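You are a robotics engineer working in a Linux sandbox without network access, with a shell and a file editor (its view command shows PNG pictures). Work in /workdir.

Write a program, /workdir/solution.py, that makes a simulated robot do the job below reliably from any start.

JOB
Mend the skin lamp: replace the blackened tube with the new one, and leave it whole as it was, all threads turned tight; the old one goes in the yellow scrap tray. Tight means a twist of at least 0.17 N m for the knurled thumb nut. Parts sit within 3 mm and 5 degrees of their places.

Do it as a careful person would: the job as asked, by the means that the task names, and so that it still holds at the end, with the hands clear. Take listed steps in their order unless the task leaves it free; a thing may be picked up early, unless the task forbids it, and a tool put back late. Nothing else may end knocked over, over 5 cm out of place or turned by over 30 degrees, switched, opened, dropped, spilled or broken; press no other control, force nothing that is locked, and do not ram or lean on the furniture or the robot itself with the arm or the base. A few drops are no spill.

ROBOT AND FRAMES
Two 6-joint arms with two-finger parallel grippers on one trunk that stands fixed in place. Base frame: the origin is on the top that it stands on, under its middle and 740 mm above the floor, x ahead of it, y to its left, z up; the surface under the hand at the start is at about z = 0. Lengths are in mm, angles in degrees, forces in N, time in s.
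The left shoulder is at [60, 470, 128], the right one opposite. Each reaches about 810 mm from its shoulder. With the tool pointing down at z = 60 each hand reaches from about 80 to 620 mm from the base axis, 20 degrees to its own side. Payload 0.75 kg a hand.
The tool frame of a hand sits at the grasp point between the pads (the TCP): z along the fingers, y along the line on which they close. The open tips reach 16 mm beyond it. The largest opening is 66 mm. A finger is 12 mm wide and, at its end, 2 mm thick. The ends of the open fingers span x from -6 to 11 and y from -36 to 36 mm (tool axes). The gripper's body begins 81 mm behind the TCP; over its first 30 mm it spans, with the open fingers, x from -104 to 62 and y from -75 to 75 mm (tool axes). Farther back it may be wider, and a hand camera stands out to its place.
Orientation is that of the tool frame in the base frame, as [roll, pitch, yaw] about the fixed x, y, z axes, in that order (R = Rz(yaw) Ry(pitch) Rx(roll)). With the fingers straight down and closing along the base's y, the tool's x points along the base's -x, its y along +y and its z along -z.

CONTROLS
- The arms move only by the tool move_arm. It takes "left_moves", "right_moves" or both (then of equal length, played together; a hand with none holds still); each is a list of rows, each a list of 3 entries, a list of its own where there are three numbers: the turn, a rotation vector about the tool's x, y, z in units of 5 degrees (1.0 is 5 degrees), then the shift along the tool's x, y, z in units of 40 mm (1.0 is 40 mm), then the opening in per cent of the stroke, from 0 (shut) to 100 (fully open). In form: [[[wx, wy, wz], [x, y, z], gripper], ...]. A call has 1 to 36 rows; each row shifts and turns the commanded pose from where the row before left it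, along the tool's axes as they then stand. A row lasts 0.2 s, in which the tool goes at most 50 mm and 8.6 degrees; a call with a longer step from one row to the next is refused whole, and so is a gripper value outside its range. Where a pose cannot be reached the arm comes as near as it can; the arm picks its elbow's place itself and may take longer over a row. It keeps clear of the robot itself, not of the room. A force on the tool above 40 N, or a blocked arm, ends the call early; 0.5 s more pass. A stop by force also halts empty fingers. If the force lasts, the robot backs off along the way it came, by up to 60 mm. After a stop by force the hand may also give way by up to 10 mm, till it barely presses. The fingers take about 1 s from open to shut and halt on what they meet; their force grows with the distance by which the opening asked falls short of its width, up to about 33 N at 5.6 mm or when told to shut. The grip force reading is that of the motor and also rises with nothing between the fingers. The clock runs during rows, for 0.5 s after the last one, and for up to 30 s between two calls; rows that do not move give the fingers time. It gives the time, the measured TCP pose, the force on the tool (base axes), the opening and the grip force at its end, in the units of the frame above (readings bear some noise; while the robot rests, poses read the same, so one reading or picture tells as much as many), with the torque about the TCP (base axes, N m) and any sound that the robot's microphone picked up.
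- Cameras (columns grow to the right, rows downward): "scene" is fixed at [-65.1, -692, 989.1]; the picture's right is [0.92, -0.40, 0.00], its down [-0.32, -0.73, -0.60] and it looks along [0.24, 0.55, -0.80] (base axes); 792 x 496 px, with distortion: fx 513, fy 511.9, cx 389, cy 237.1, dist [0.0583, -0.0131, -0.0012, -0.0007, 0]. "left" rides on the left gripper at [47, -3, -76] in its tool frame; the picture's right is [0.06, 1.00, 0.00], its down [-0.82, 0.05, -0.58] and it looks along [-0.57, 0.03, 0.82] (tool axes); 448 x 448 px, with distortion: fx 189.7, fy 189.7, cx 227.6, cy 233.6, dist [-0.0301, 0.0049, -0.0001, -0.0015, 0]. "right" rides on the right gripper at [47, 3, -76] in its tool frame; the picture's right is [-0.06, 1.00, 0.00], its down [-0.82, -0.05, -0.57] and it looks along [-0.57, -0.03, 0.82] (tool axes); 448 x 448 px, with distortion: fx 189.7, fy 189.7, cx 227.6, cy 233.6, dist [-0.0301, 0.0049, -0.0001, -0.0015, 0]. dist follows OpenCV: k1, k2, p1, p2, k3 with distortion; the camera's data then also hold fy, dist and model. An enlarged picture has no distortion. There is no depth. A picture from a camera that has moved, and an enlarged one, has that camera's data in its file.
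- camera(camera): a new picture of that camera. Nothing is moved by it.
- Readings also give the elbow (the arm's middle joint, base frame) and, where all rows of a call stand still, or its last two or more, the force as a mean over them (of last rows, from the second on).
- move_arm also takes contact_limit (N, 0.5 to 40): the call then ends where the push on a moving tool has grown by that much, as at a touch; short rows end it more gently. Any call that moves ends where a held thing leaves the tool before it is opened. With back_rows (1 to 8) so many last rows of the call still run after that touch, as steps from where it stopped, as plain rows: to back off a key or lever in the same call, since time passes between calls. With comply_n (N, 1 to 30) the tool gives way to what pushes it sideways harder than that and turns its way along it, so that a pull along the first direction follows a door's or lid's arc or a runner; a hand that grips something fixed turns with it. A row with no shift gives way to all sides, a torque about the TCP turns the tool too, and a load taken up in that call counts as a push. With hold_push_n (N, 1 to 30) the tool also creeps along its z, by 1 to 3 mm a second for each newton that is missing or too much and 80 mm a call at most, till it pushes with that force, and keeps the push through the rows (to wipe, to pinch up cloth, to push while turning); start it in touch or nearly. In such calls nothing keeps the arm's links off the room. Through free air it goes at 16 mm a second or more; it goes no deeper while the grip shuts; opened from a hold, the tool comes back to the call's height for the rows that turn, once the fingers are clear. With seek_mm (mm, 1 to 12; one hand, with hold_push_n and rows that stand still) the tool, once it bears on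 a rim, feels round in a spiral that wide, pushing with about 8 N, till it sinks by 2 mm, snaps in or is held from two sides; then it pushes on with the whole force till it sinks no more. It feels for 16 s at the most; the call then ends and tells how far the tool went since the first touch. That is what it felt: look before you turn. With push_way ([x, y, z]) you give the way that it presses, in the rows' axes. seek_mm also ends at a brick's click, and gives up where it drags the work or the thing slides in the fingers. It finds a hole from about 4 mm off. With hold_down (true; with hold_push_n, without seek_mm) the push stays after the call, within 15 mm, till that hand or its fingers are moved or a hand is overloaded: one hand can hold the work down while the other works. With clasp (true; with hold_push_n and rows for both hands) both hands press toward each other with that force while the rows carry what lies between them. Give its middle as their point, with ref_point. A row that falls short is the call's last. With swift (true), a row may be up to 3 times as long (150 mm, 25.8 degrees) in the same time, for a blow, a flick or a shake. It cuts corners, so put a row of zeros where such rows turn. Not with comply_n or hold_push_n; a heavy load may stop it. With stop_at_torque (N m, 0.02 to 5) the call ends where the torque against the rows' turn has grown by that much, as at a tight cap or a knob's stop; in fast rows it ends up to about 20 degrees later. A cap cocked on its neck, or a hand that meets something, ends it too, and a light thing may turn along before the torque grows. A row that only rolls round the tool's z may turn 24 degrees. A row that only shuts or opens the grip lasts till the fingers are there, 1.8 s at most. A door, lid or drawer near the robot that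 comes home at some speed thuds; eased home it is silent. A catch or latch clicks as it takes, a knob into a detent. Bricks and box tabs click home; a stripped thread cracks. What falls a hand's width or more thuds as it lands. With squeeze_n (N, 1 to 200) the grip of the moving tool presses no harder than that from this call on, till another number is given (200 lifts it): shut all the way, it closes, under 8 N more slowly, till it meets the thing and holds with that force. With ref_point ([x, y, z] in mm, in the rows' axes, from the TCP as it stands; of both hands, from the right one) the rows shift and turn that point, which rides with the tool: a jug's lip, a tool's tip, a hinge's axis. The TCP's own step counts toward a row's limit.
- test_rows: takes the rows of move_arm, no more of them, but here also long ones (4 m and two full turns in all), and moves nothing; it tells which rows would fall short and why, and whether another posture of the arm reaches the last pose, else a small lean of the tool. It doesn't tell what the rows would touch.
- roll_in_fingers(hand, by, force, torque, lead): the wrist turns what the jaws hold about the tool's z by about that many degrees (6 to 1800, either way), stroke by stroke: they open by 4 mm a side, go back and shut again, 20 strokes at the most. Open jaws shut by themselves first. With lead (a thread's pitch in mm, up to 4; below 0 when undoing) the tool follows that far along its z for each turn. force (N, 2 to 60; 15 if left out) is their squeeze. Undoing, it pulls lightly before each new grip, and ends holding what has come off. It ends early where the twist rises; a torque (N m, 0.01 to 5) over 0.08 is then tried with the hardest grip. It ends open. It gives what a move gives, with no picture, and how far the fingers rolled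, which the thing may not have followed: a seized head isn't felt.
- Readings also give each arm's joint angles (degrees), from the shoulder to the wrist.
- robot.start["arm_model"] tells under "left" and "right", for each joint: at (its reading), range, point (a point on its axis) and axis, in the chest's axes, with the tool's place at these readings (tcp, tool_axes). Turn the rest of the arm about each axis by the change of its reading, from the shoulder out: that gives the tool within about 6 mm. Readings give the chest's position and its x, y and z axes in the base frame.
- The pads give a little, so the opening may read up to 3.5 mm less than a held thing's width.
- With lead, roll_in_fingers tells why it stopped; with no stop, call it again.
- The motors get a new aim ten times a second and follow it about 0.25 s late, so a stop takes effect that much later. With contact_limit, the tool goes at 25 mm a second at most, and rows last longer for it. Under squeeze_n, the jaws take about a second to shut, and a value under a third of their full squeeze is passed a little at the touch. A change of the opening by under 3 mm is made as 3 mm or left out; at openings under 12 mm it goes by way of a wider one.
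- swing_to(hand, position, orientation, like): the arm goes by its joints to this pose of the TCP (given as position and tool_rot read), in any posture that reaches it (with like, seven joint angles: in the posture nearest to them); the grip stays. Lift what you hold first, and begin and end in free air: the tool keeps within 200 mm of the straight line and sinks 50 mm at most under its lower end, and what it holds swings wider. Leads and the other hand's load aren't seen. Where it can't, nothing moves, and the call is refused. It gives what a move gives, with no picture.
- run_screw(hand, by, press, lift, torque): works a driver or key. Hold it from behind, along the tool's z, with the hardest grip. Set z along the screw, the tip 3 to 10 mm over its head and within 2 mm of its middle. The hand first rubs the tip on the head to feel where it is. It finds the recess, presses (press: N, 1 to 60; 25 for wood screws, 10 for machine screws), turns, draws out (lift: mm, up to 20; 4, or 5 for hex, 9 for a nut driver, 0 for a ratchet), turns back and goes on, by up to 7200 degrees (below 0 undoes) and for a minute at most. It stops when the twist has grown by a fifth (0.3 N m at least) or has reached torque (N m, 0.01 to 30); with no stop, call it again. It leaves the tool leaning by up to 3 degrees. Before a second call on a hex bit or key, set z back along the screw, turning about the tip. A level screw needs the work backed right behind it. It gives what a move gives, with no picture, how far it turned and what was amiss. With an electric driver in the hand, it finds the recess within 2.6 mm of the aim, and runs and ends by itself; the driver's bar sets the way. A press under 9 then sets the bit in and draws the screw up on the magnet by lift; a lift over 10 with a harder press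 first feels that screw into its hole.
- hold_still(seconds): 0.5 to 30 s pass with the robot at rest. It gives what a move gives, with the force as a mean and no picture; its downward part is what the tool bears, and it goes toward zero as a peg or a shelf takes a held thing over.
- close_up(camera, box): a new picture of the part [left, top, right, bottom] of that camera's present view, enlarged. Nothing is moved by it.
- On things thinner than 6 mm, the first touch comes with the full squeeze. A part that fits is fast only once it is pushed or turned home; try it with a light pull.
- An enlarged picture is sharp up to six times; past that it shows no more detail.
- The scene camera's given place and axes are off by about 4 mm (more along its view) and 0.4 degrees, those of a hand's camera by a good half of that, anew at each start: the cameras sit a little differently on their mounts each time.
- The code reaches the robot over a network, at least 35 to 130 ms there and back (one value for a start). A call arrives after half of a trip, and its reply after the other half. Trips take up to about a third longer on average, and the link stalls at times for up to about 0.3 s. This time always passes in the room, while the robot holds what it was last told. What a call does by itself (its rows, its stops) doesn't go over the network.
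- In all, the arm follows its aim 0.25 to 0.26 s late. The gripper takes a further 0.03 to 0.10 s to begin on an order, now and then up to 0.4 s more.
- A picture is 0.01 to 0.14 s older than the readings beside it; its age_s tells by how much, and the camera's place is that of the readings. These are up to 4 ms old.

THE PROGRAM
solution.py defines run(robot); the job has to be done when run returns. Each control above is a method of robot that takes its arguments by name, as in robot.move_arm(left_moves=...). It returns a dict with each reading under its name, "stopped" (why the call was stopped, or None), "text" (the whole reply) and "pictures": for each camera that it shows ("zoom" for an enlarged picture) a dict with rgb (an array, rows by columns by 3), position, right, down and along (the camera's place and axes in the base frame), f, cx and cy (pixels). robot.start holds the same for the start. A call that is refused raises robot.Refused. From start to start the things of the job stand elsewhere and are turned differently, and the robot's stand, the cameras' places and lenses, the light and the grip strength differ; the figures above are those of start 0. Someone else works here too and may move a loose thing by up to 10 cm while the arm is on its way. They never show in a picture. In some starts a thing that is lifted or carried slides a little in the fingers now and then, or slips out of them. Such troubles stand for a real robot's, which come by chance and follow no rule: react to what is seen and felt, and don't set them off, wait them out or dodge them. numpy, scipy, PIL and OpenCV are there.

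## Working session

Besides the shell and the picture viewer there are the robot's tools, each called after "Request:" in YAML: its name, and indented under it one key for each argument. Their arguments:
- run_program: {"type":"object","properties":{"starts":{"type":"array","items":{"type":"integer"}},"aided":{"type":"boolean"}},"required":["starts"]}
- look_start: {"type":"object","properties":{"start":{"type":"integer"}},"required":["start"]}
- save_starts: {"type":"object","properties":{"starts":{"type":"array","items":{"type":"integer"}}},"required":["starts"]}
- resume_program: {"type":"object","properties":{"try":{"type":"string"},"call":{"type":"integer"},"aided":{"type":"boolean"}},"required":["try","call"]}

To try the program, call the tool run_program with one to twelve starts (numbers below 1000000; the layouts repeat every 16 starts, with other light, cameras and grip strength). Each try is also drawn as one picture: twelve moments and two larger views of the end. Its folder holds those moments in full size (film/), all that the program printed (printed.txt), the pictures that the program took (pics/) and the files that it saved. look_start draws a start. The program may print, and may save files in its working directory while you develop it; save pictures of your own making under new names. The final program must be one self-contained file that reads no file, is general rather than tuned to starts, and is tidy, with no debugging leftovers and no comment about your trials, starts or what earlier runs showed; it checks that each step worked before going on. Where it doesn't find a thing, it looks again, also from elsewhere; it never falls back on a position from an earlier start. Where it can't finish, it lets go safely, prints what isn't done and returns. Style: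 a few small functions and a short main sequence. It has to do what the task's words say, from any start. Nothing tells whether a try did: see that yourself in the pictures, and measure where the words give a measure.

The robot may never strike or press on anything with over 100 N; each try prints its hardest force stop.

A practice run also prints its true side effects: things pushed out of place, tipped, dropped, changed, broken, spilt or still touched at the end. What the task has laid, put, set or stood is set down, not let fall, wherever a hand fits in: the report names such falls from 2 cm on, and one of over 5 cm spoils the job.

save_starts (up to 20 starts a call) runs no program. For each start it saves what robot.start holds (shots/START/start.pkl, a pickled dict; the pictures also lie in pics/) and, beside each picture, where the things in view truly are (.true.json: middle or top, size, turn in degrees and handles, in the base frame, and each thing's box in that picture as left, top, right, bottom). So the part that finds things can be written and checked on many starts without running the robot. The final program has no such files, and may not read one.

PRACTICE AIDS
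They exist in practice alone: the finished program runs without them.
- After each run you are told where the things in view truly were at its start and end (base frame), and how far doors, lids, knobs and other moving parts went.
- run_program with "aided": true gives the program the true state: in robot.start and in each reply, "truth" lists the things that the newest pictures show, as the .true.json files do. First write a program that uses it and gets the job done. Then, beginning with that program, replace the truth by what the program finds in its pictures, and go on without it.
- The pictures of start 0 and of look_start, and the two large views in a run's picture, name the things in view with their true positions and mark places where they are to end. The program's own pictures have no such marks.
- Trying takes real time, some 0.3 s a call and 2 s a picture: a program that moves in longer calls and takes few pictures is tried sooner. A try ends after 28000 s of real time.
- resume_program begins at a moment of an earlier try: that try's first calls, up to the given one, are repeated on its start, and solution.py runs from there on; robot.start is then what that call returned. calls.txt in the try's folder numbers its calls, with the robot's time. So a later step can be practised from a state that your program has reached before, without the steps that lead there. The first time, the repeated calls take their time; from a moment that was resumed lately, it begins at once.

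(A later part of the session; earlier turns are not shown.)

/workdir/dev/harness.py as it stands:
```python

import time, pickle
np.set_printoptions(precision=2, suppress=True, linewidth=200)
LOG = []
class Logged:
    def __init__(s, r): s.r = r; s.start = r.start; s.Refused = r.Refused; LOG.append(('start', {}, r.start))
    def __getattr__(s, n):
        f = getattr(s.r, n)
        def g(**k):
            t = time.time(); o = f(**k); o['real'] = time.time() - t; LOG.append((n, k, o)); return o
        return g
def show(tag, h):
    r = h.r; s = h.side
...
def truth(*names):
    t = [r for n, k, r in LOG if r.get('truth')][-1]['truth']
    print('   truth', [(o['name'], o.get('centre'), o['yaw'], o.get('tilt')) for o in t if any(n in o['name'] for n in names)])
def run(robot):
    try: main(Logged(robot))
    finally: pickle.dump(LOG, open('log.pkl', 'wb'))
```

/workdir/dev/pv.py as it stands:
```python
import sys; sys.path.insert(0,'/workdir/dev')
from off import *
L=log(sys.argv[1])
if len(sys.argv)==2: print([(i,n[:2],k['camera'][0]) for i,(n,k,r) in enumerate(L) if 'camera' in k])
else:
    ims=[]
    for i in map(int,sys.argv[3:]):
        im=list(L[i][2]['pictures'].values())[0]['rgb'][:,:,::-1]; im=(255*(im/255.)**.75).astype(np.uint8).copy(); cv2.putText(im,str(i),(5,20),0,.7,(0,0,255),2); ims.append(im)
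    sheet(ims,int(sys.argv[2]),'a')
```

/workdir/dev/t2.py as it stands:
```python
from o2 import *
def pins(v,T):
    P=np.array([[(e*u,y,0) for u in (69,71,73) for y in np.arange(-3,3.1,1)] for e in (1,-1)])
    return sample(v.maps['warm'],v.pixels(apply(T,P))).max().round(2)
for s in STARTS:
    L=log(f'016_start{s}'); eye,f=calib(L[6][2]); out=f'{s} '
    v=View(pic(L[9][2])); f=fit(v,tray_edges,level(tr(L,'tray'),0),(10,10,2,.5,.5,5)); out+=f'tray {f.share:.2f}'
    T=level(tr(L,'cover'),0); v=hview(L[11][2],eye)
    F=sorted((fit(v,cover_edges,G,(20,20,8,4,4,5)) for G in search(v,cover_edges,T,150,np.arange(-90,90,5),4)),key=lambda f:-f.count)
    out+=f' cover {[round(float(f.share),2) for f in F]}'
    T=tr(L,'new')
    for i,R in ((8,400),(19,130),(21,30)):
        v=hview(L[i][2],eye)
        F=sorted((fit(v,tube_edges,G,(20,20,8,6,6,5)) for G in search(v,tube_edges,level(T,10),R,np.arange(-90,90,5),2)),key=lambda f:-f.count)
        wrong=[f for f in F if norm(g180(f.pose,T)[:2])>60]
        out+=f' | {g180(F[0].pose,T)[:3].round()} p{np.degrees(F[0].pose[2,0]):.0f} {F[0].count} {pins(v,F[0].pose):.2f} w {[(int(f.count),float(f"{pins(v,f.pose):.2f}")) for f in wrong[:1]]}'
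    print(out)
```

View /workdir/v/a.png

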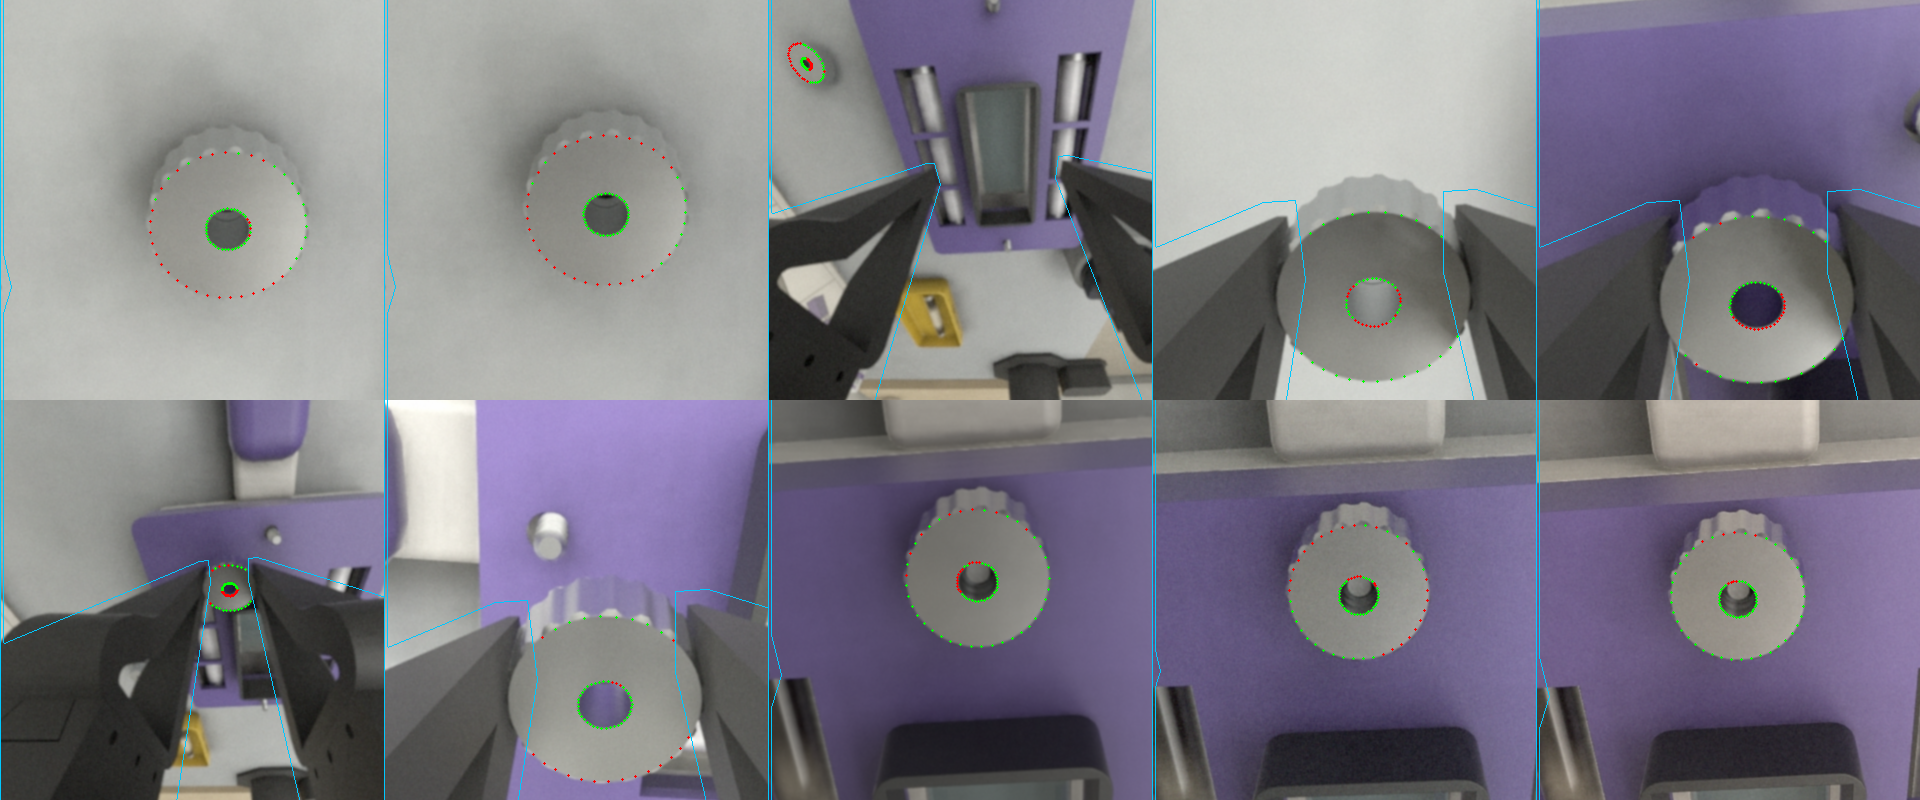

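```bash
cd /workdir && ls && cat src/a_vision.py
```

```text
dev
pics
runs
shots
solution.py
src
start0
v
"""Mend the skin lamp: nuts off, cover off, change the blackened tube, cover on, nuts tight.

Things are found by fitting models of their edges to the pictures. The hands lie some way
off their readings, so each one is lined up by its own camera just above its goal.
Poses are 4 x 4 matrices, in mm and degrees. The lamp's frame lies on the table under the
middle of the cover, with x along the tubes; the cover shares it while it is in place.
"""
from collections import namedtuple
from functools import lru_cache
from itertools import product

import cv2
import numpy as np
from numpy.linalg import inv, norm
from scipy.spatial.transform import Rotation

X, Y, Z = np.eye(3)


# ---------------------------------------------------------------- geometry

def rot(*vector):
    return Rotation.from_rotvec(vector, degrees=True).as_matrix()


def rotvec(R):
    return Rotation.from_matrix(R[:3, :3]).as_rotvec(degrees=True)


def frame(R, place=(0, 0, 0)):
    T = np.eye(4)
    T[:3, :3], T[:3, 3] = R[:3, :3], place
    return T


def shift(*way):
    return frame(np.eye(3), way)


def apply(T, points):
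    return np.asarray(points, float) @ T[:3, :3].T + T[:3, 3]


def unit(v):
    return v / (norm(v, axis=-1, keepdims=True) + 1e-12)


def wrap(angle, period=360):
    return (angle + period / 2) % period - period / 2


def bearing(v):
    return np.degrees(np.arctan2(v[1], v[0]))


def gap(A, B):
    """The shift and the turn that take pose B to pose A."""
    return np.r_[A[:3, 3] - B[:3, 3], rotvec(A @ inv(B))]


def nudge(T, change):
    return frame(rot(*change[3:]) @ T[:3, :3], T[:3, 3] + change[:3])


def level(T, height):
    return frame(rot(0, 0, bearing(T[:3, 0])), (T[0, 3], T[1, 3], height))


def down(heading, place=(0, 0, 0), lean=0):
    """A tool pose with the fingers down, the camera facing the heading, the wrist leaning back."""
    return frame(rot(0, 0, heading) @ np.diag([-1., 1, -1]) @ rot(0, -lean, 0), place)


def corners(low, high):
    return np.array(list(product(*zip(low, high))), float)


# ---------------------------------------------------------------- edge models
# A model gives the edges that show from an eye. Across an edge the named map of the picture,
# times gain, falls from inside to outside; on mirroring metal it may go either way.

Edges = namedtuple('Edges', 'points along outward map gain either', defaults=[False])


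def outline(boxes, step=3):
    """Points and normals on the straight sides of boxes (x, y, half x, half y, corner)."""
    rows = []
    for (x, y, hx, hy, corner), side in product(boxes, (1, -1)):
        xs, ys = (np.linspace(corner - h, h - corner, int(2 * (h - corner) / step) + 2) for h in (hx, hy))
        rows += [(x + t, y + side * hy, 0, side) for t in xs] + [(x + side * hx, y + t, side, 0) for t in ys]
    return np.array(rows, float)


def silhouette(shape, bottom, top, eye, behind=()):
    """The edges of an upright prism, but for those hidden behind the given blocks."""
    outward = np.c_[shape[:, 2:], np.zeros(len(shape))]
    facing = ((eye[:2] - shape[:, :2]) * shape[:, 2:]).sum(1) > 0
    points = np.c_[shape[:, :2], np.where(facing, bottom, top)]
    for block in behind:
        cuts = (np.array(block)[:, None] - points) / (eye - points + 1e-9)
        free = np.maximum(cuts.min(0).max(1), 0) >= cuts.max(0).min(1)
        points, outward = points[free], outward[free]
    return points, np.cross(outward, Z), outward


def ring(radius, height, count):
    outward = np.array([rot(0, 0, 360 * i / count) @ X for i in range(count)])
    return radius * outward + height * Z, np.cross(outward, Z), outward


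RIM, INNER_RIM = outline([(0, 0, 100, 76, 10)]), outline([(0, 0, 97, 73, 10)])
HOOD, LENS, TRAY = outline([(0, 0, 50, 24, 7)]), outline([(0, 0, 47, 21, 2)], 2), outline([(0, 0, 95, 45, 10)])
WINDOWS = outline([(x, y, 19.5, 12.75, 2) for x in (-43, 0, 43) for y in (-50, 50)]) * [1, 1, -1, -1]
CRADLES = outline([(x, y, 10.6, 12, 1.5) for x in (-69, 69) for y in (-50, 50)], 1.5)


def cover_edges(eye):
    hood = [((-51, -25, 45.1), (51, 25, 66))]
    return [Edges(*silhouette(RIM, 22, 45, eye, hood), 'purple', 1),
            Edges(*silhouette(WINDOWS, 42, 45, eye, hood), 'purple', 1),
            Edges(*silhouette(HOOD, 45, 65, eye), 'purple', -1)]


def lens_edges(eye):
    return [Edges(*silhouette(LENS, 14, 14, eye), 'teal', 7)]


def body_edges(eye):
    tubes = [((-74, y - 8, 22), (74, y + 8, 35.9)) for y in (-50, 50)]
    closed_sides = CRADLES[CRADLES[:, 0] * CRADLES[:, 2] >= 0]
    return lens_edges(eye) + [Edges(*silhouette(closed_sides, 14, 36.5, eye, tubes), 'light', -1),
                              Edges(*silhouette(RIM, 22, 22, eye), 'light', 3),
                              Edges(*silhouette(INNER_RIM, 22, 22, eye), 'light', -3)]


def tray_edges(eye):
    return [Edges(*silhouette(TRAY, 10, 28, eye), 'warm', 1.3)]


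def nut_edges(eye):
    return [Edges(*ring(radius, 16, 40), 'light', 4, True) for radius in (3.3, 11.6)]


def tube_edges(eye):
    """The sides of the glass and its borders with the caps; the tube lies along x."""
    toward, rim = unit(eye * [0, 1, 1]), np.arccos(8 / max(norm(eye[1:]), 9))
    angles = rim * np.r_[np.repeat([1, -1], 40), np.tile(np.linspace(-.7, .7, 12), 2)]
    sides, ends = np.split(np.outer(np.cos(angles), toward) + np.outer(np.sin(angles), np.cross(X, toward)), [80])
    axis, axial = np.outer(np.tile(np.linspace(-57, 57, 40), 2), X), np.outer(np.repeat([1, -1], 12), X)
    return [Edges(axis + 8 * sides, np.tile(X, (80, 1)), sides, 'light', 4),
            Edges(59 * axial + 8 * ends, np.cross(X, ends), axial, 'light', 4)]


def finger_edges(opening):
    heel, toe, outer = np.array([(-2.1, 0, 16), (7.9, 0, 16), (7.9, 1.43, 16)])
    lines = ((heel, (-14.28, 4, -40), 20, (-1, -1, 0)), (toe, heel - toe, 10, (0, -1, 1)),
             (outer, (6.06, 12.6, -30), 20, (1, 0, 0)))
    rows = [np.array([start + np.array(run) * (i + 1) / (count + 1) + opening / 2 * Y, run, out]) * [1, side, 1]
            for side in (1, -1) for start, run, count, out in lines for i in range(count)]
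    points, along, outward = np.array(rows).transpose(1, 0, 2)
    return [Edges(points, unit(along), outward, 'light', -1.5)]


# ---------------------------------------------------------------- vision

class View:
    """A picture, its colour maps, the camera's pose and the pixels that aren't to be used."""

    def __init__(self, picture):
        self.rgb = cv2.GaussianBlur(picture['rgb'].astype(np.float32), (0, 0), .7)
        axes = np.array([picture['right'], picture['down'], picture['along']]).T
        self.pose = frame(Rotation.from_matrix(axes).as_matrix(), picture['position'])
        self.focus = np.array([picture['f'], picture.get('fy', picture['f'])])
        self.centre = np.array([picture['cx'], picture['cy']]) - .5
        self.distortion = picture.get('dist', [0] * 5)
        r, g, b = cv2.split(self.rgb)
        warm = (g - b) / (g + b + 12)
        self.maps = dict(light=np.log((r + g + b) / 3 + 15), teal=np.log((g + 15) / (r + 15)),
                         warm=warm, purple=np.clip(-10 * warm - .5, 0, 1))
        self.blind = np.ones(r.shape, np.uint8)
        self.blind[4:-4, 4:-4] = 0

    def pixels(self, points):
        x, y, z = np.moveaxis(apply(inv(self.pose), points), -1, 0)
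        x, y = x / np.maximum(z, 1), y / np.maximum(z, 1)
        k1, k2, p1, p2, _ = self.distortion
        r = np.minimum(x * x + y * y, 4)
        bend = 1 + k1 * r + k2 * r * r + 2 * np.clip(p1 * y + p2 * x, -.01, .01)
        return np.stack([x * bend + p2 * r, y * bend + p1 * r], -1) * self.focus + self.centre

    def hide(self, points):
        cv2.fillConvexPoly(self.blind, cv2.convexHull(np.clip(self.pixels(points), -9999, 9999).astype(np.int32)), 1)


def sample(image, pixels):
    grid = np.clip(pixels, -9999, 9999).astype(np.float32).reshape(len(pixels), -1, 2)
    values = cv2.remap(image, grid[..., 0], grid[..., 1], cv2.INTER_LINEAR, borderMode=cv2.BORDER_REPLICATE)
    return values.reshape(pixels.shape[:-1] + image.shape[2:])


def plane(middle, cells, cell, height):
    x, y = np.mgrid[-cells:cells + 1, -cells:cells + 1] * cell
    return np.dstack([middle[0] + x, middle[1] + y, np.full(x.shape, height)])


def match_edges(view, pose, edges, reach):
    """For each model point: the nearby edge's pixel and normal, if it is found, if it is in view."""
    at, ahead, out = (view.pixels(apply(pose, edges.points + .1 * d)) for d in (0, edges.along, edges.outward))
    normal = unit((ahead - at)[:, ::-1] * [1, -1])
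    normal *= np.sign(((out - at) * normal).sum(1))[:, None]
    shown = sample(view.blind, at) == 0
    offsets = np.arange(-reach - 2, reach + 2.1, .5)
    line = edges.gain * sample(view.maps[edges.map], at[:, None] + normal[:, None] * offsets[:, None])
    fall, offsets = (line[:, :-8] + line[:, 2:-6] - line[:, 6:-2] - line[:, 8:]) / 2, offsets[4:-4]
    fall, each = abs(fall) if edges.either else fall, np.arange(len(at))
    best = (fall * (1 - .5 * (offsets / reach) ** 2)).argmax(1)
    at, found = at + normal * offsets[best, None], shown & (fall[each, best] > .4)
    # The steepest change of colour gives the edge to a fraction of a pixel.
    offsets = np.arange(-3.5, 3.6, .5)
    colour = sample(view.rgb, at[:, None] + normal[:, None] * offsets[:, None])
    slope = ((colour[:, 3:] - colour[:, :-3]) * unit(colour[:, -3] - colour[:, 2])[:, None]).sum(2)
    peak = slope[:, 1:-1].argmax(1) + 1
    a, b, c = (slope[each, peak + i] for i in (-1, 0, 1))
    at = at + normal * (offsets[peak] + .75 + .5 * np.clip((a - c) / (2 * (a - 2 * b + c) - 1e-6), -1, 1))[:, None]
    return at, normal, found & (b >= a) & (b >= c) & (sample(view.blind, at) == 0), shown


Fit = namedtuple('Fit', 'pose count share')


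def fit(view, model, guess, slack):
    """Pull a model onto the picture; slack tells how far off each of the guess's six values may be."""
    pose, stiffness = guess, 1 / np.square(slack, dtype=float)
    for reach in (12, 6, 3, 2, 2):
        groups = [edges for edges in model(apply(inv(pose), view.pose[:3, 3])) if len(edges.points)]
        at, normal, found, shown = map(np.concatenate, zip(*[match_edges(view, pose, e, reach) for e in groups]))
        points, at, normal = np.concatenate([e.points for e in groups])[found], at[found], normal[found]
        for scale in np.maximum(reach / np.arange(1, 6), .5):
            placed = apply(pose, points)
            pixels = view.pixels(placed)
            miss = ((at - pixels) * normal).sum(1)
            slope = np.stack([((view.pixels(placed + .01 * d) - pixels) * normal).sum(1) / .01 for d in (X, Y, Z)], 1)
            slope = np.c_[slope, np.radians(np.cross(placed - pose[:3, 3], slope))]
            weighted = slope.T * .5 / (scale + miss ** 2 / scale) ** 2
            pose = nudge(pose, np.linalg.solve(weighted @ slope + np.diag(stiffness),
                                               weighted @ miss - stiffness * gap(pose, guess)))
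    count = (abs(miss) < .8).sum()
    return Fit(pose, count, count / max(shown.sum(), 1))


def search(view, model, guess, radius, turns, cell, count=4):
    """The poses, shifted and turned on the table from the guess, that lie best on edges."""
    cell = max(cell, .7 * norm(guess[:3, 3] - view.pose[:3, 3]) / view.focus[0])
    size = max(norm(edges.points, axis=1).max() for edges in model(1000 * Z))
    span, margin = int(radius / cell), int(size / cell) + 2

    @lru_cache(None)
    def field(name, gain, either, height):
        pixels = view.pixels(plane(guess[:3, 3], span + margin, cell, height))
        flat = cv2.GaussianBlur(-3 * gain * sample(view.maps[name], pixels), (0, 0), .6)
        fall = np.gradient(flat, axis=0) + 1j * np.gradient(flat, axis=1)
        usable = cv2.dilate(sample(view.blind, pixels), None) == 0
        return ((usable * fall / np.hypot(abs(fall), .6)) ** (1 + either)).astype(np.complex64)

    poses, scores = [nudge(guess, np.r_[0, 0, 0, 0, 0, turn]) for turn in turns], []
    for pose in poses:
        groups, score = model(apply(inv(pose), view.pose[:3, 3])), 0
        skip = 1 + sum(len(edges.points) for edges in groups) // 200 * 2
        for edges in groups:
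            for point, out in zip(edges.points[::skip] @ pose[:3, :3].T, edges.outward[::skip] @ pose[:3, :3].T):
                i, j = margin + np.round(point[:2] / cell).astype(int)
                near = field(*edges[3:], pose[2, 3] + 4 * round(point[2] / 4))[i:i + 2 * span + 1, j:j + 2 * span + 1]
                score = score + (near * complex(out[0], -out[1]) ** (1 + edges.either)).real
        scores.append(score)
    scores, found, apart = np.array(scores), [], 1 + margin // 6
    for _ in range(count):
        turn, i, j = np.unravel_index(scores.argmax(), scores.shape)
        found.append(shift((i - span) * cell, (j - span) * cell, 0) @ poses[turn])
        scores[:, max(i - apart, 0):i + apart + 1, max(j - apart, 0):j + apart + 1] = -np.inf
    return found
```

```bash
cd /workdir && cat lib1.py && cat harness.py && cat e0.py
```

```text
cat: lib1.py: No such file or directory
```

```bash
cd /workdir && cat off.py && cat o2.py && cat t2.py && cat t3.py && cat pv.py
```

```text
cat: off.py: No such file or directory
```

```bash
cd /workdir/dev && ls && cat lib1.py && cat harness.py && cat e0.py
```

```text
base0.py
e.py
e0.py
harness.py
lib1.py
o2.py
off.py
pv.py
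t1.py
t2.py
t3.py
vis0.py
import numpy as np, cv2
from scipy.spatial.transform import Rotation
from numpy.linalg import inv, norm
UP = np.array([0., 0., 1.])
def frame(R=None, p=(0, 0, 0)):
    T = np.eye(4); T[:3, 3] = p
    if R is not None: T[:3, :3] = R[:3, :3]
    return T
def shift(*p): return frame(None, p)
def apply(T, P): return np.asarray(P, float) @ T[:3, :3].T + T[:3, 3]
def rot(w): return Rotation.from_rotvec(w, degrees=True).as_matrix()
def rotvec(R): return Rotation.from_matrix(R[:3, :3]).as_rotvec(degrees=True)
def unit(v): return v / (norm(v, axis=-1, keepdims=True) + 1e-12)
def down(heading, lean=0): return rot([0, 0, heading]) @ np.diag([-1., 1, -1]) @ rot([0, -lean, 0])
def gap(A, B): return np.r_[A[:3, 3] - B[:3, 3], rotvec(A @ inv(B))]
def nudge(T, d): return frame(rot(d[3:]) @ T[:3, :3], T[:3, 3] + d[:3])

class View:
    def __init__(s, p):
        s.rgb = cv2.GaussianBlur(p['rgb'].astype(np.float32), (0, 0), 0.7)
        s.pose = frame(Rotation.from_matrix(np.array([p['right'], p['down'], p['along']]).T).as_matrix(), p['position'])
        s.f = np.array([p['f'], p.get('fy', p['f'])]); s.c = np.array([p['cx'], p['cy']]) - OFF
        s.dist = np.array(p.get('dist', [0] * 5), float)
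        r, g, b = cv2.split(s.rgb)
        s.maps = dict(purple=np.clip(((b - g) / (b + g + 12) - .05) / .1, 0, 1), light=np.log((r + g + b) / 3 + 15))
        s.blind = np.ones(r.shape, np.uint8); s.blind[4:-4, 4:-4] = 0
    def px(s, P):
        z = np.maximum(P[..., 2], 1); x = P[..., 0] / z; y = P[..., 1] / z
        k1, k2, p1, p2, k3 = s.dist; r = np.minimum(x * x + y * y, 4); k = 1 + k1 * r + k2 * r * r
        return np.stack([x * k + 2 * p1 * x * y + p2 * (r + 2 * x * x), y * k + p1 * (r + 2 * y * y) + 2 * p2 * x * y], -1) * s.f + s.c
    def ray(s, uv):
        xy = cv2.undistortPoints(((np.asarray(uv, float) - s.c) / s.f).reshape(-1, 1, 2), np.eye(3), s.dist).reshape(-1, 2)
        return np.c_[xy, np.ones(len(xy))]
    def hide(s, P):
        cv2.fillConvexPoly(s.blind, cv2.convexHull(np.clip(s.px(P), -3000, 3000).astype(np.int32)), 1)
OFF = 0.5
def sample(im, uv):
    m = uv.astype(np.float32).reshape(len(uv), -1, 2)
    return cv2.remap(im, m[..., 0], m[..., 1], cv2.INTER_LINEAR, borderMode=cv2.BORDER_REPLICATE).reshape(uv.shape[:-1] + im.shape[2:])

def find_edges(v, T, edges, reach):
    """edges: (points, tangents, outward, map name, sign). Returns where each is seen."""
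    P, A, N, name, sign = edges
    C = apply(T, P); u = v.px(C)
    n = unit((v.px(apply(T, P + A * .1)) - u)[:, ::-1] * [1, -1])
    n *= np.sign(((v.px(apply(T, P + N * .1)) - u) * n).sum(1))[:, None]
    shown = (sample(v.blind, u) == 0) & (C[:, 2] > 10)
    o = np.arange(-reach - 2, reach + 2.01, .5)
    pr = sample(v.maps[name], u[:, None] + n[:, None] * o[:, None]) * sign
    step = (pr[:, :-8] + pr[:, 2:-6] - pr[:, 6:-2] - pr[:, 8:]) / 2; o = o[4:-4]
    i = (step * (1 - .5 * (o / reach) ** 2)).argmax(1); k = np.arange(len(P))
    u = u + n * o[i, None]; ok = shown & (step[k, i] > .4)
    f = np.arange(-3.5, 3.51, .5)
    col = sample(v.rgb, u[:, None] + n[:, None] * f[:, None])
    g = ((col[:, 3:] - col[:, :-3]) * unit(col[:, -3] - col[:, 2])[:, None]).sum(2); f = f[3:] - .75
    j = g[:, 1:-1].argmax(1) + 1; a, b, c = g[k, j - 1], g[k, j], g[k, j + 1]
    u = u + n * (f[j] + .5 * np.clip((a - c) / (2 * (a - 2 * b + c) - 1e-6), -1, 1))[:, None]
    return u, n, ok & (b >= a) & (b >= c) & (sample(v.blind, u) == 0), shown

def fit(views, model, T, prior=(8, 4), reaches=(16, 8, 4, 2, 2), pivot=(0, 0, 100), dbg=None):
    T0 = T; pivot = np.array(pivot, float); stiff = 1 / np.repeat(prior, 6 // len(prior)) ** 2.
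    for reach in reaches:
        E = [e for e in model(inv(T)[:3, 3]) if len(e[0])]; M = []; total = 0
        for v in views:
            U, n, ok, shown = map(np.concatenate, zip(*[find_edges(v, T, e, reach) for e in E]))
            M.append((v, np.concatenate([e[0] for e in E])[ok], U[ok], n[ok])); total += shown.sum()
        for it in range(5):
            Jm, r = [], []
            for v, P, U, n in M:
                C = apply(T, P); u = v.px(C); r.append(((U - u) * n).sum(1))
                G = np.stack([((v.px(C + e * .01) - u) * n).sum(1) * 100 for e in np.eye(3)], 1)
                Jm.append(np.c_[G, np.radians(np.cross(C - pivot, G))])
            Jm, r = np.concatenate(Jm), np.concatenate(r)
            s = max(reach / (1 + it), .5); w = .5 / (1 + (r / s) ** 2) ** 2 / s ** 2
            D = T @ inv(T0); off = np.r_[apply(D, pivot) - pivot, rotvec(D)]
            d = np.linalg.solve(Jm.T @ (Jm * w[:, None]) + np.diag(stiff), Jm.T @ (w * r) - stiff * off)
            Q = rot(d[3:]); T = frame(Q, pivot - Q @ pivot + d[:3]) @ T
    if dbg is not None:
        N = np.concatenate([e[2] for e in E])[ok]
        dbg.update(M=M, r=r, N=N, P=M[-1][1], mm=r[-len(N):] / (G * (N @ T[:3, :3].T)).sum(1), tag=np.concatenate([[i] * len(e[0]) for i, e in enumerate(E)])[ok], E=E)
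    good = (abs(r) < .8).sum()
    return T, good, good / max(total, 1)

def box(cx, cy, hx, hy, r, step=3):
    P, N = [], []
    for sg in (1, -1):
        for t in np.linspace(-1, 1, int(2 * (hx - r) / step) + 2): P.append((cx + t * (hx - r), cy + sg * hy)); N.append((0, sg))
        for t in np.linspace(-1, 1, int(2 * (hy - r) / step) + 2): P.append((cx + sg * hx, cy + t * (hy - r))); N.append((sg, 0))
    return np.array(P, float), np.array(N, float)
def prism(o, z0, z1, eye, hole=False):
    P, N = o; N = -N if hole else N
    f = ((eye[:2] - P) * N).sum(1) > 0; N = np.c_[N, 0 * f]
    return np.c_[P, np.where(f, z0, z1)], np.cross(N, UP), N
def unhidden(e, eye, solids):
    P = e[0]; keep = np.ones(len(P), bool)
    for lo, hi in solids:
        d = eye - P + 1e-9; a, b = (np.array(lo) - P) / d, (np.array(hi) - P) / d
        keep &= np.maximum(np.minimum(a, b).max(1), 0) >= np.maximum(a, b).min(1)
    return tuple(x[keep] for x in e)
WINDOWS = [np.concatenate(a) for a in zip(*[box(x, y, 19.5, 12.75, 2) for x in (-43, 0, 43) for y in (-50, 50)])]
RIM, HOOD = box(0, 0, 100, 76, 10), box(0, 0, 50, 24, 7)
def cover(eye):
    hood = [((-51, -25, 45.1), (51, 25, 66))]
    return [(*unhidden(prism(RIM, 22, 45, eye), eye, hood), 'purple', 1), (*unhidden(prism(WINDOWS, 42, 45, eye, True), eye, hood), 'purple', 1),
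            (*prism(HOOD, 45, 65, eye), 'purple', -1)]
def finger_edges(w):
    P, A, N = [], [], []
    a, b, c = np.array([7.9, 0, 16]), np.array([-2.1, 0, 16]), np.array([7.9, 1.43, 16])
    for s in (1, -1):
        for p, q, n, out in ((b, b + np.array([-.357, .1, -1]) * 40, 20, (-1, -1, 0)), (a, b, 10, (0, -1, 1)), (a, c, 1, (1, 0, 0)), (c, c + np.array([.202, .42, -1]) * 30, 20, (1, 0, 0))):
            for t in (np.arange(n) + 1) / (n + 1):
                P.append((p + (q - p) * t + [0, w / 2, 0]) * [1, s, 1]); A.append(unit(q - p) * [1, s, 1]); N.append(np.array(out) * [1, s, 1.])
    return [(np.array(P), np.array(A), np.array(N), 'light', -1.5)]
def hide_fingers(v, T, w):
    for s in (1, -1):
        P = np.array([(x, s * (w / 2 + y), z) for z, xs, ys in ((17, (-3, 9.5), (-1.5, 3)), (-50, (-27, 23), (5, 30))) for x in xs for y in ys])
        v.hide(apply(T, np.concatenate([P[:4] * (1 - t) + P[4:] * t for t in np.linspace(0, 1.3, 6)])))

JOINTS = [0, 1, 3, 4, 5, 6]
class Hand:
    def __init__(s, robot, side):
        s.robot, s.side, s.r, s.grip = robot, side, robot.start, 100
        s.model = robot.start['arm_model'][side]
        s.eye = inv(s.read()) @ View(robot.start['pictures'][side]).pose
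        s.error = np.zeros(6)
    def get(s, name): return np.array(s.r[f'{s.side}_{name}'], float)
    def read(s): return frame(Rotation.from_euler('xyz', s.get('tool_rot'), degrees=True).as_matrix(), s.get('position'))
    def pose(s): return nudge(s.read(), s.error)
    def jacobian(s):
        T, cols, m = shift(*s.r['chest position']), [], s.model
        for j in JOINTS:
            a, c = T[:3, :3] @ m['axis'][j], apply(T, m['point'][j])
            cols.append(np.r_[np.radians(np.cross(a, s.get('position') - c)), a])
            Q = rot(a * (s.get('joint angles')[j] - m['at'][j])); T = frame(Q, c - Q @ c) @ T
        return np.array(cols).T
    def rows(s, path, step=30):
        T, out = s.read(), []
        for G in path:
            d = gap(G, T); n = int(max(1, np.ceil(norm(d[:3]) / step), np.ceil(norm(d[3:]) / 8)))
            for _ in range(n):
                R = T[:3, :3].T; out.append([(R @ d[3:] / n / 5).tolist(), (R @ d[:3] / n / 40).tolist(), s.grip]); T = nudge(T, d / n)
        return out
    def play(s, rows, **k):
        for i in range(0, len(rows), 36):
            s.r = s.robot.move_arm(**{s.side + '_moves': rows[i:i + 36]}, **k)
            if s.r['stopped']: break
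        return s.r['stopped']
    def go(s, *path, step=30, **k): return s.play(s.rows([nudge(T, -s.error) for T in path], step), **k)
    def by(s, x, y, z, **k): return s.go(shift(x, y, z) @ s.pose(), **k)
    def jaws(s, mm, **k):
        s.grip = float(np.clip(mm / 66 * 100, 0, 100)); return s.go(s.pose(), **k)
    def settle(s, T, amp=1.4):
        J = s.jacobian(); up = np.linalg.solve(J, [0, 0, 12, 0, 0, 0]); way = np.sign(up)
        way[[0, 3, 5]] = 1, -np.sign(J[:3, 0] @ J[:3, 3]), 1
        d = J @ (way * np.maximum(abs(up), amp))
        return s.go(*[nudge(T, d * k) for k in (1, 1, .7, .4, .2, .07, 0)])
    def view(s, box=None):
        p = s.robot.camera(camera=s.side)['pictures'][s.side] if box is None else s.robot.close_up(camera=s.side, box=box)['pictures']['zoom']
        return View(p)
    def calibrate(s):
        v = s.view([130, 110, 330, 310]); E = finger_edges(s.get('width'))
        T, good, part = fit([v], lambda eye: E, inv(s.eye), (2, .15))
        print('calib', gap(inv(T), s.eye), good, part); s.eye = inv(T)
    def locate(s, model, O, prior=(8, 4), box=None):
        v = s.view(box); hide_fingers(v, inv(s.eye), s.get('width'))
        T, good, part = fit([v], model, inv(s.pose() @ s.eye) @ O, prior)
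        s.error = gap(O @ inv(s.eye @ T), s.read()); print('  locate', s.error, good, round(part, 2))
def join(parts): return [np.concatenate(a) for a in zip(*parts)]
def body(eye):
    cr = join([prism(box(u * 69, v * 50, 10.6, 12, 1.5, 1.5), 14, 36.5, eye) for u in (-1, 1) for v in (-1, 1)])
    cr = [x[cr[0][:, 0] * cr[2][:, 0] >= 0] for x in cr]
    tubes = [((-74, v - 8, 22), (74, v + 8, 35.9)) for v in (-50, 50)]
    return [(*prism(box(0, 0, 47, 21, 2, 2), 14, 14, eye), 'light', -1.5), (*unhidden(cr, eye, tubes), 'light', -1),
            (*prism(box(0, 0, 100, 76, 10), 22, 22, eye), 'light', 3), (*prism(box(0, 0, 97, 73, 10), 22, 22, eye), 'light', -3)]
X = np.array([1., 0., 0.])
def tube(eye):
    toward = unit(eye * [0, 1, 1]); side = np.cross(X, toward); rim = np.arccos(8 / max(norm(eye[1:]), 9))
    around = lambda a: np.outer(np.cos(a), toward) + np.outer(np.sin(a), side)
    u = np.tile(np.linspace(-57, 57, 40), 2); N = around(np.repeat([rim, -rim], 40))
    e = np.repeat([1, -1], 12); M = around(np.tile(np.linspace(-.7, .7, 12), 2) * rim)
    return [(np.outer(u, X) + 8 * N, np.outer(u * 0 + 1, X), N, 'light', 4), (np.outer(e * 59, X) + 8 * M, np.cross(X, M), np.outer(e, X), 'light', 4)]

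import time, pickle
np.set_printoptions(precision=2, suppress=True, linewidth=200)
LOG = []
class Logged:
    def __init__(s, r): s.r = r; s.start = r.start; s.Refused = r.Refused; LOG.append(('start', {}, r.start))
    def __getattr__(s, n):
        f = getattr(s.r, n)
        def g(**k):
            t = time.time(); o = f(**k); o['real'] = time.time() - t; LOG.append((n, k, o)); return o
        return g
def show(tag, h):
    r = h.r; s = h.side
    extra = [l for l in r['text'].split('\n') if not l.startswith(('left', 'right', 'chest', 'clock','stopped'))]
    print(f'#{len(LOG)-1}', tag, r['clock'], h.pose()[:3, 3].round(1), 'F', r[s + '_contact_force'], 'M', r[s + '_moment'], 'w', r[s + '_width'], r[s + '_grasp_force'], (r['stopped'] or '')[:70], extra)
def truth(*names):
    t = [r for n, k, r in LOG if r.get('truth')][-1]['truth']
    print('   truth', [(o['name'], o.get('centre'), o['yaw'], o.get('tilt')) for o in t if any(n in o['name'] for n in names)])
def run(robot):
    try: main(Logged(robot))
    finally: pickle.dump(LOG, open('log.pkl', 'wb'))
def roll(h,deg,dz=0,per=24,**k):
    n=int(np.ceil(abs(deg)/per)); return h.play([[[0,0,deg/n/5],[0,0,dz/n/40],h.grip]]*n,**k)
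def loc(h,model,O,prior=(3,1),wide=False,box=None,hide=()):
    v=h.view(box); hide_fingers(v,inv(h.eye),h.get('width'))
    for P in hide: v.hide(P)
    offs=[(0,0)]+([(x,y) for x in (-12,0,12) for y in (-12,0,12)] if wide else [])
    T,g,p=max((fit([v],model,inv(shift(x,y,0)@h.pose()@h.eye)@O,prior,reaches=(16,8,4,2,2) if wide else (8,4,2,2)) for x,y in offs),key=lambda a:a[1])
    h.error=gap(O@inv(h.eye@T),h.read()); print('  loc',h.side,h.error,g,round(p,2))
def exact(h,T,tol=.6,n=6):
    for i in range(n):
        h.settle(T); d=gap(h.pose(),T)
        if norm(d[:2])<tol and abs(d[2])<2 and norm(d[3:])<tol: break
    print('  exact',i+1,d)
def resume(robot,first='007_start10'):
    L=pickle.load(open(f'/workdir/runs/{first}/log.pkl','rb'))
    now=robot.start; robot.start=L[0][2]
    H=[Hand(robot,s) for s in ('right','left')]
    for h in H: h.r=now; h.grip=float(min(100,h.get('width')/.66))
    H[0].eye=nudge(H[0].eye,np.array([-.13,-.45,.56,0,0,.19]))
    return H
def lens(eye): return [(*prism(box(0, 0, 47, 21, 2, 1), 14, 14, eye), 'light', -2.5)]
def inhand(h,v,model,H,prior=(4,3)):
    hide_fingers(v,inv(h.eye),h.get('width'))
    T,g,p=fit([v],model,inv(h.eye)@H,prior); print('  inhand',gap(h.eye@T,H),g,round(p,2)); return h.eye@T
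def hole(h,plane_z):
    v=h.view([170,130,290,250]); hide_fingers(v,inv(h.eye),h.get('width'))
    g=v.maps['light']; m=((g<np.median(g[v.blind==0])-.6)&(v.blind==0)).astype(np.uint8)
    n,lab,st,c=cv2.connectedComponentsWithStats(m)
    i=min((i for i in range(1,n) if 300<st[i,4]<6000),key=lambda i:norm(c[i]-[220,335]))
    d=h.eye[:3,:3]@v.ray(c[i])[0]; o=h.eye[:3,3]; P=o+d*(plane_z-o[2])/d[2]; print('  hole',P,st[i]); return P
def still(h,n,**k): return h.play([[[0,0,0],[0,0,0],h.grip]]*n,**k)
```

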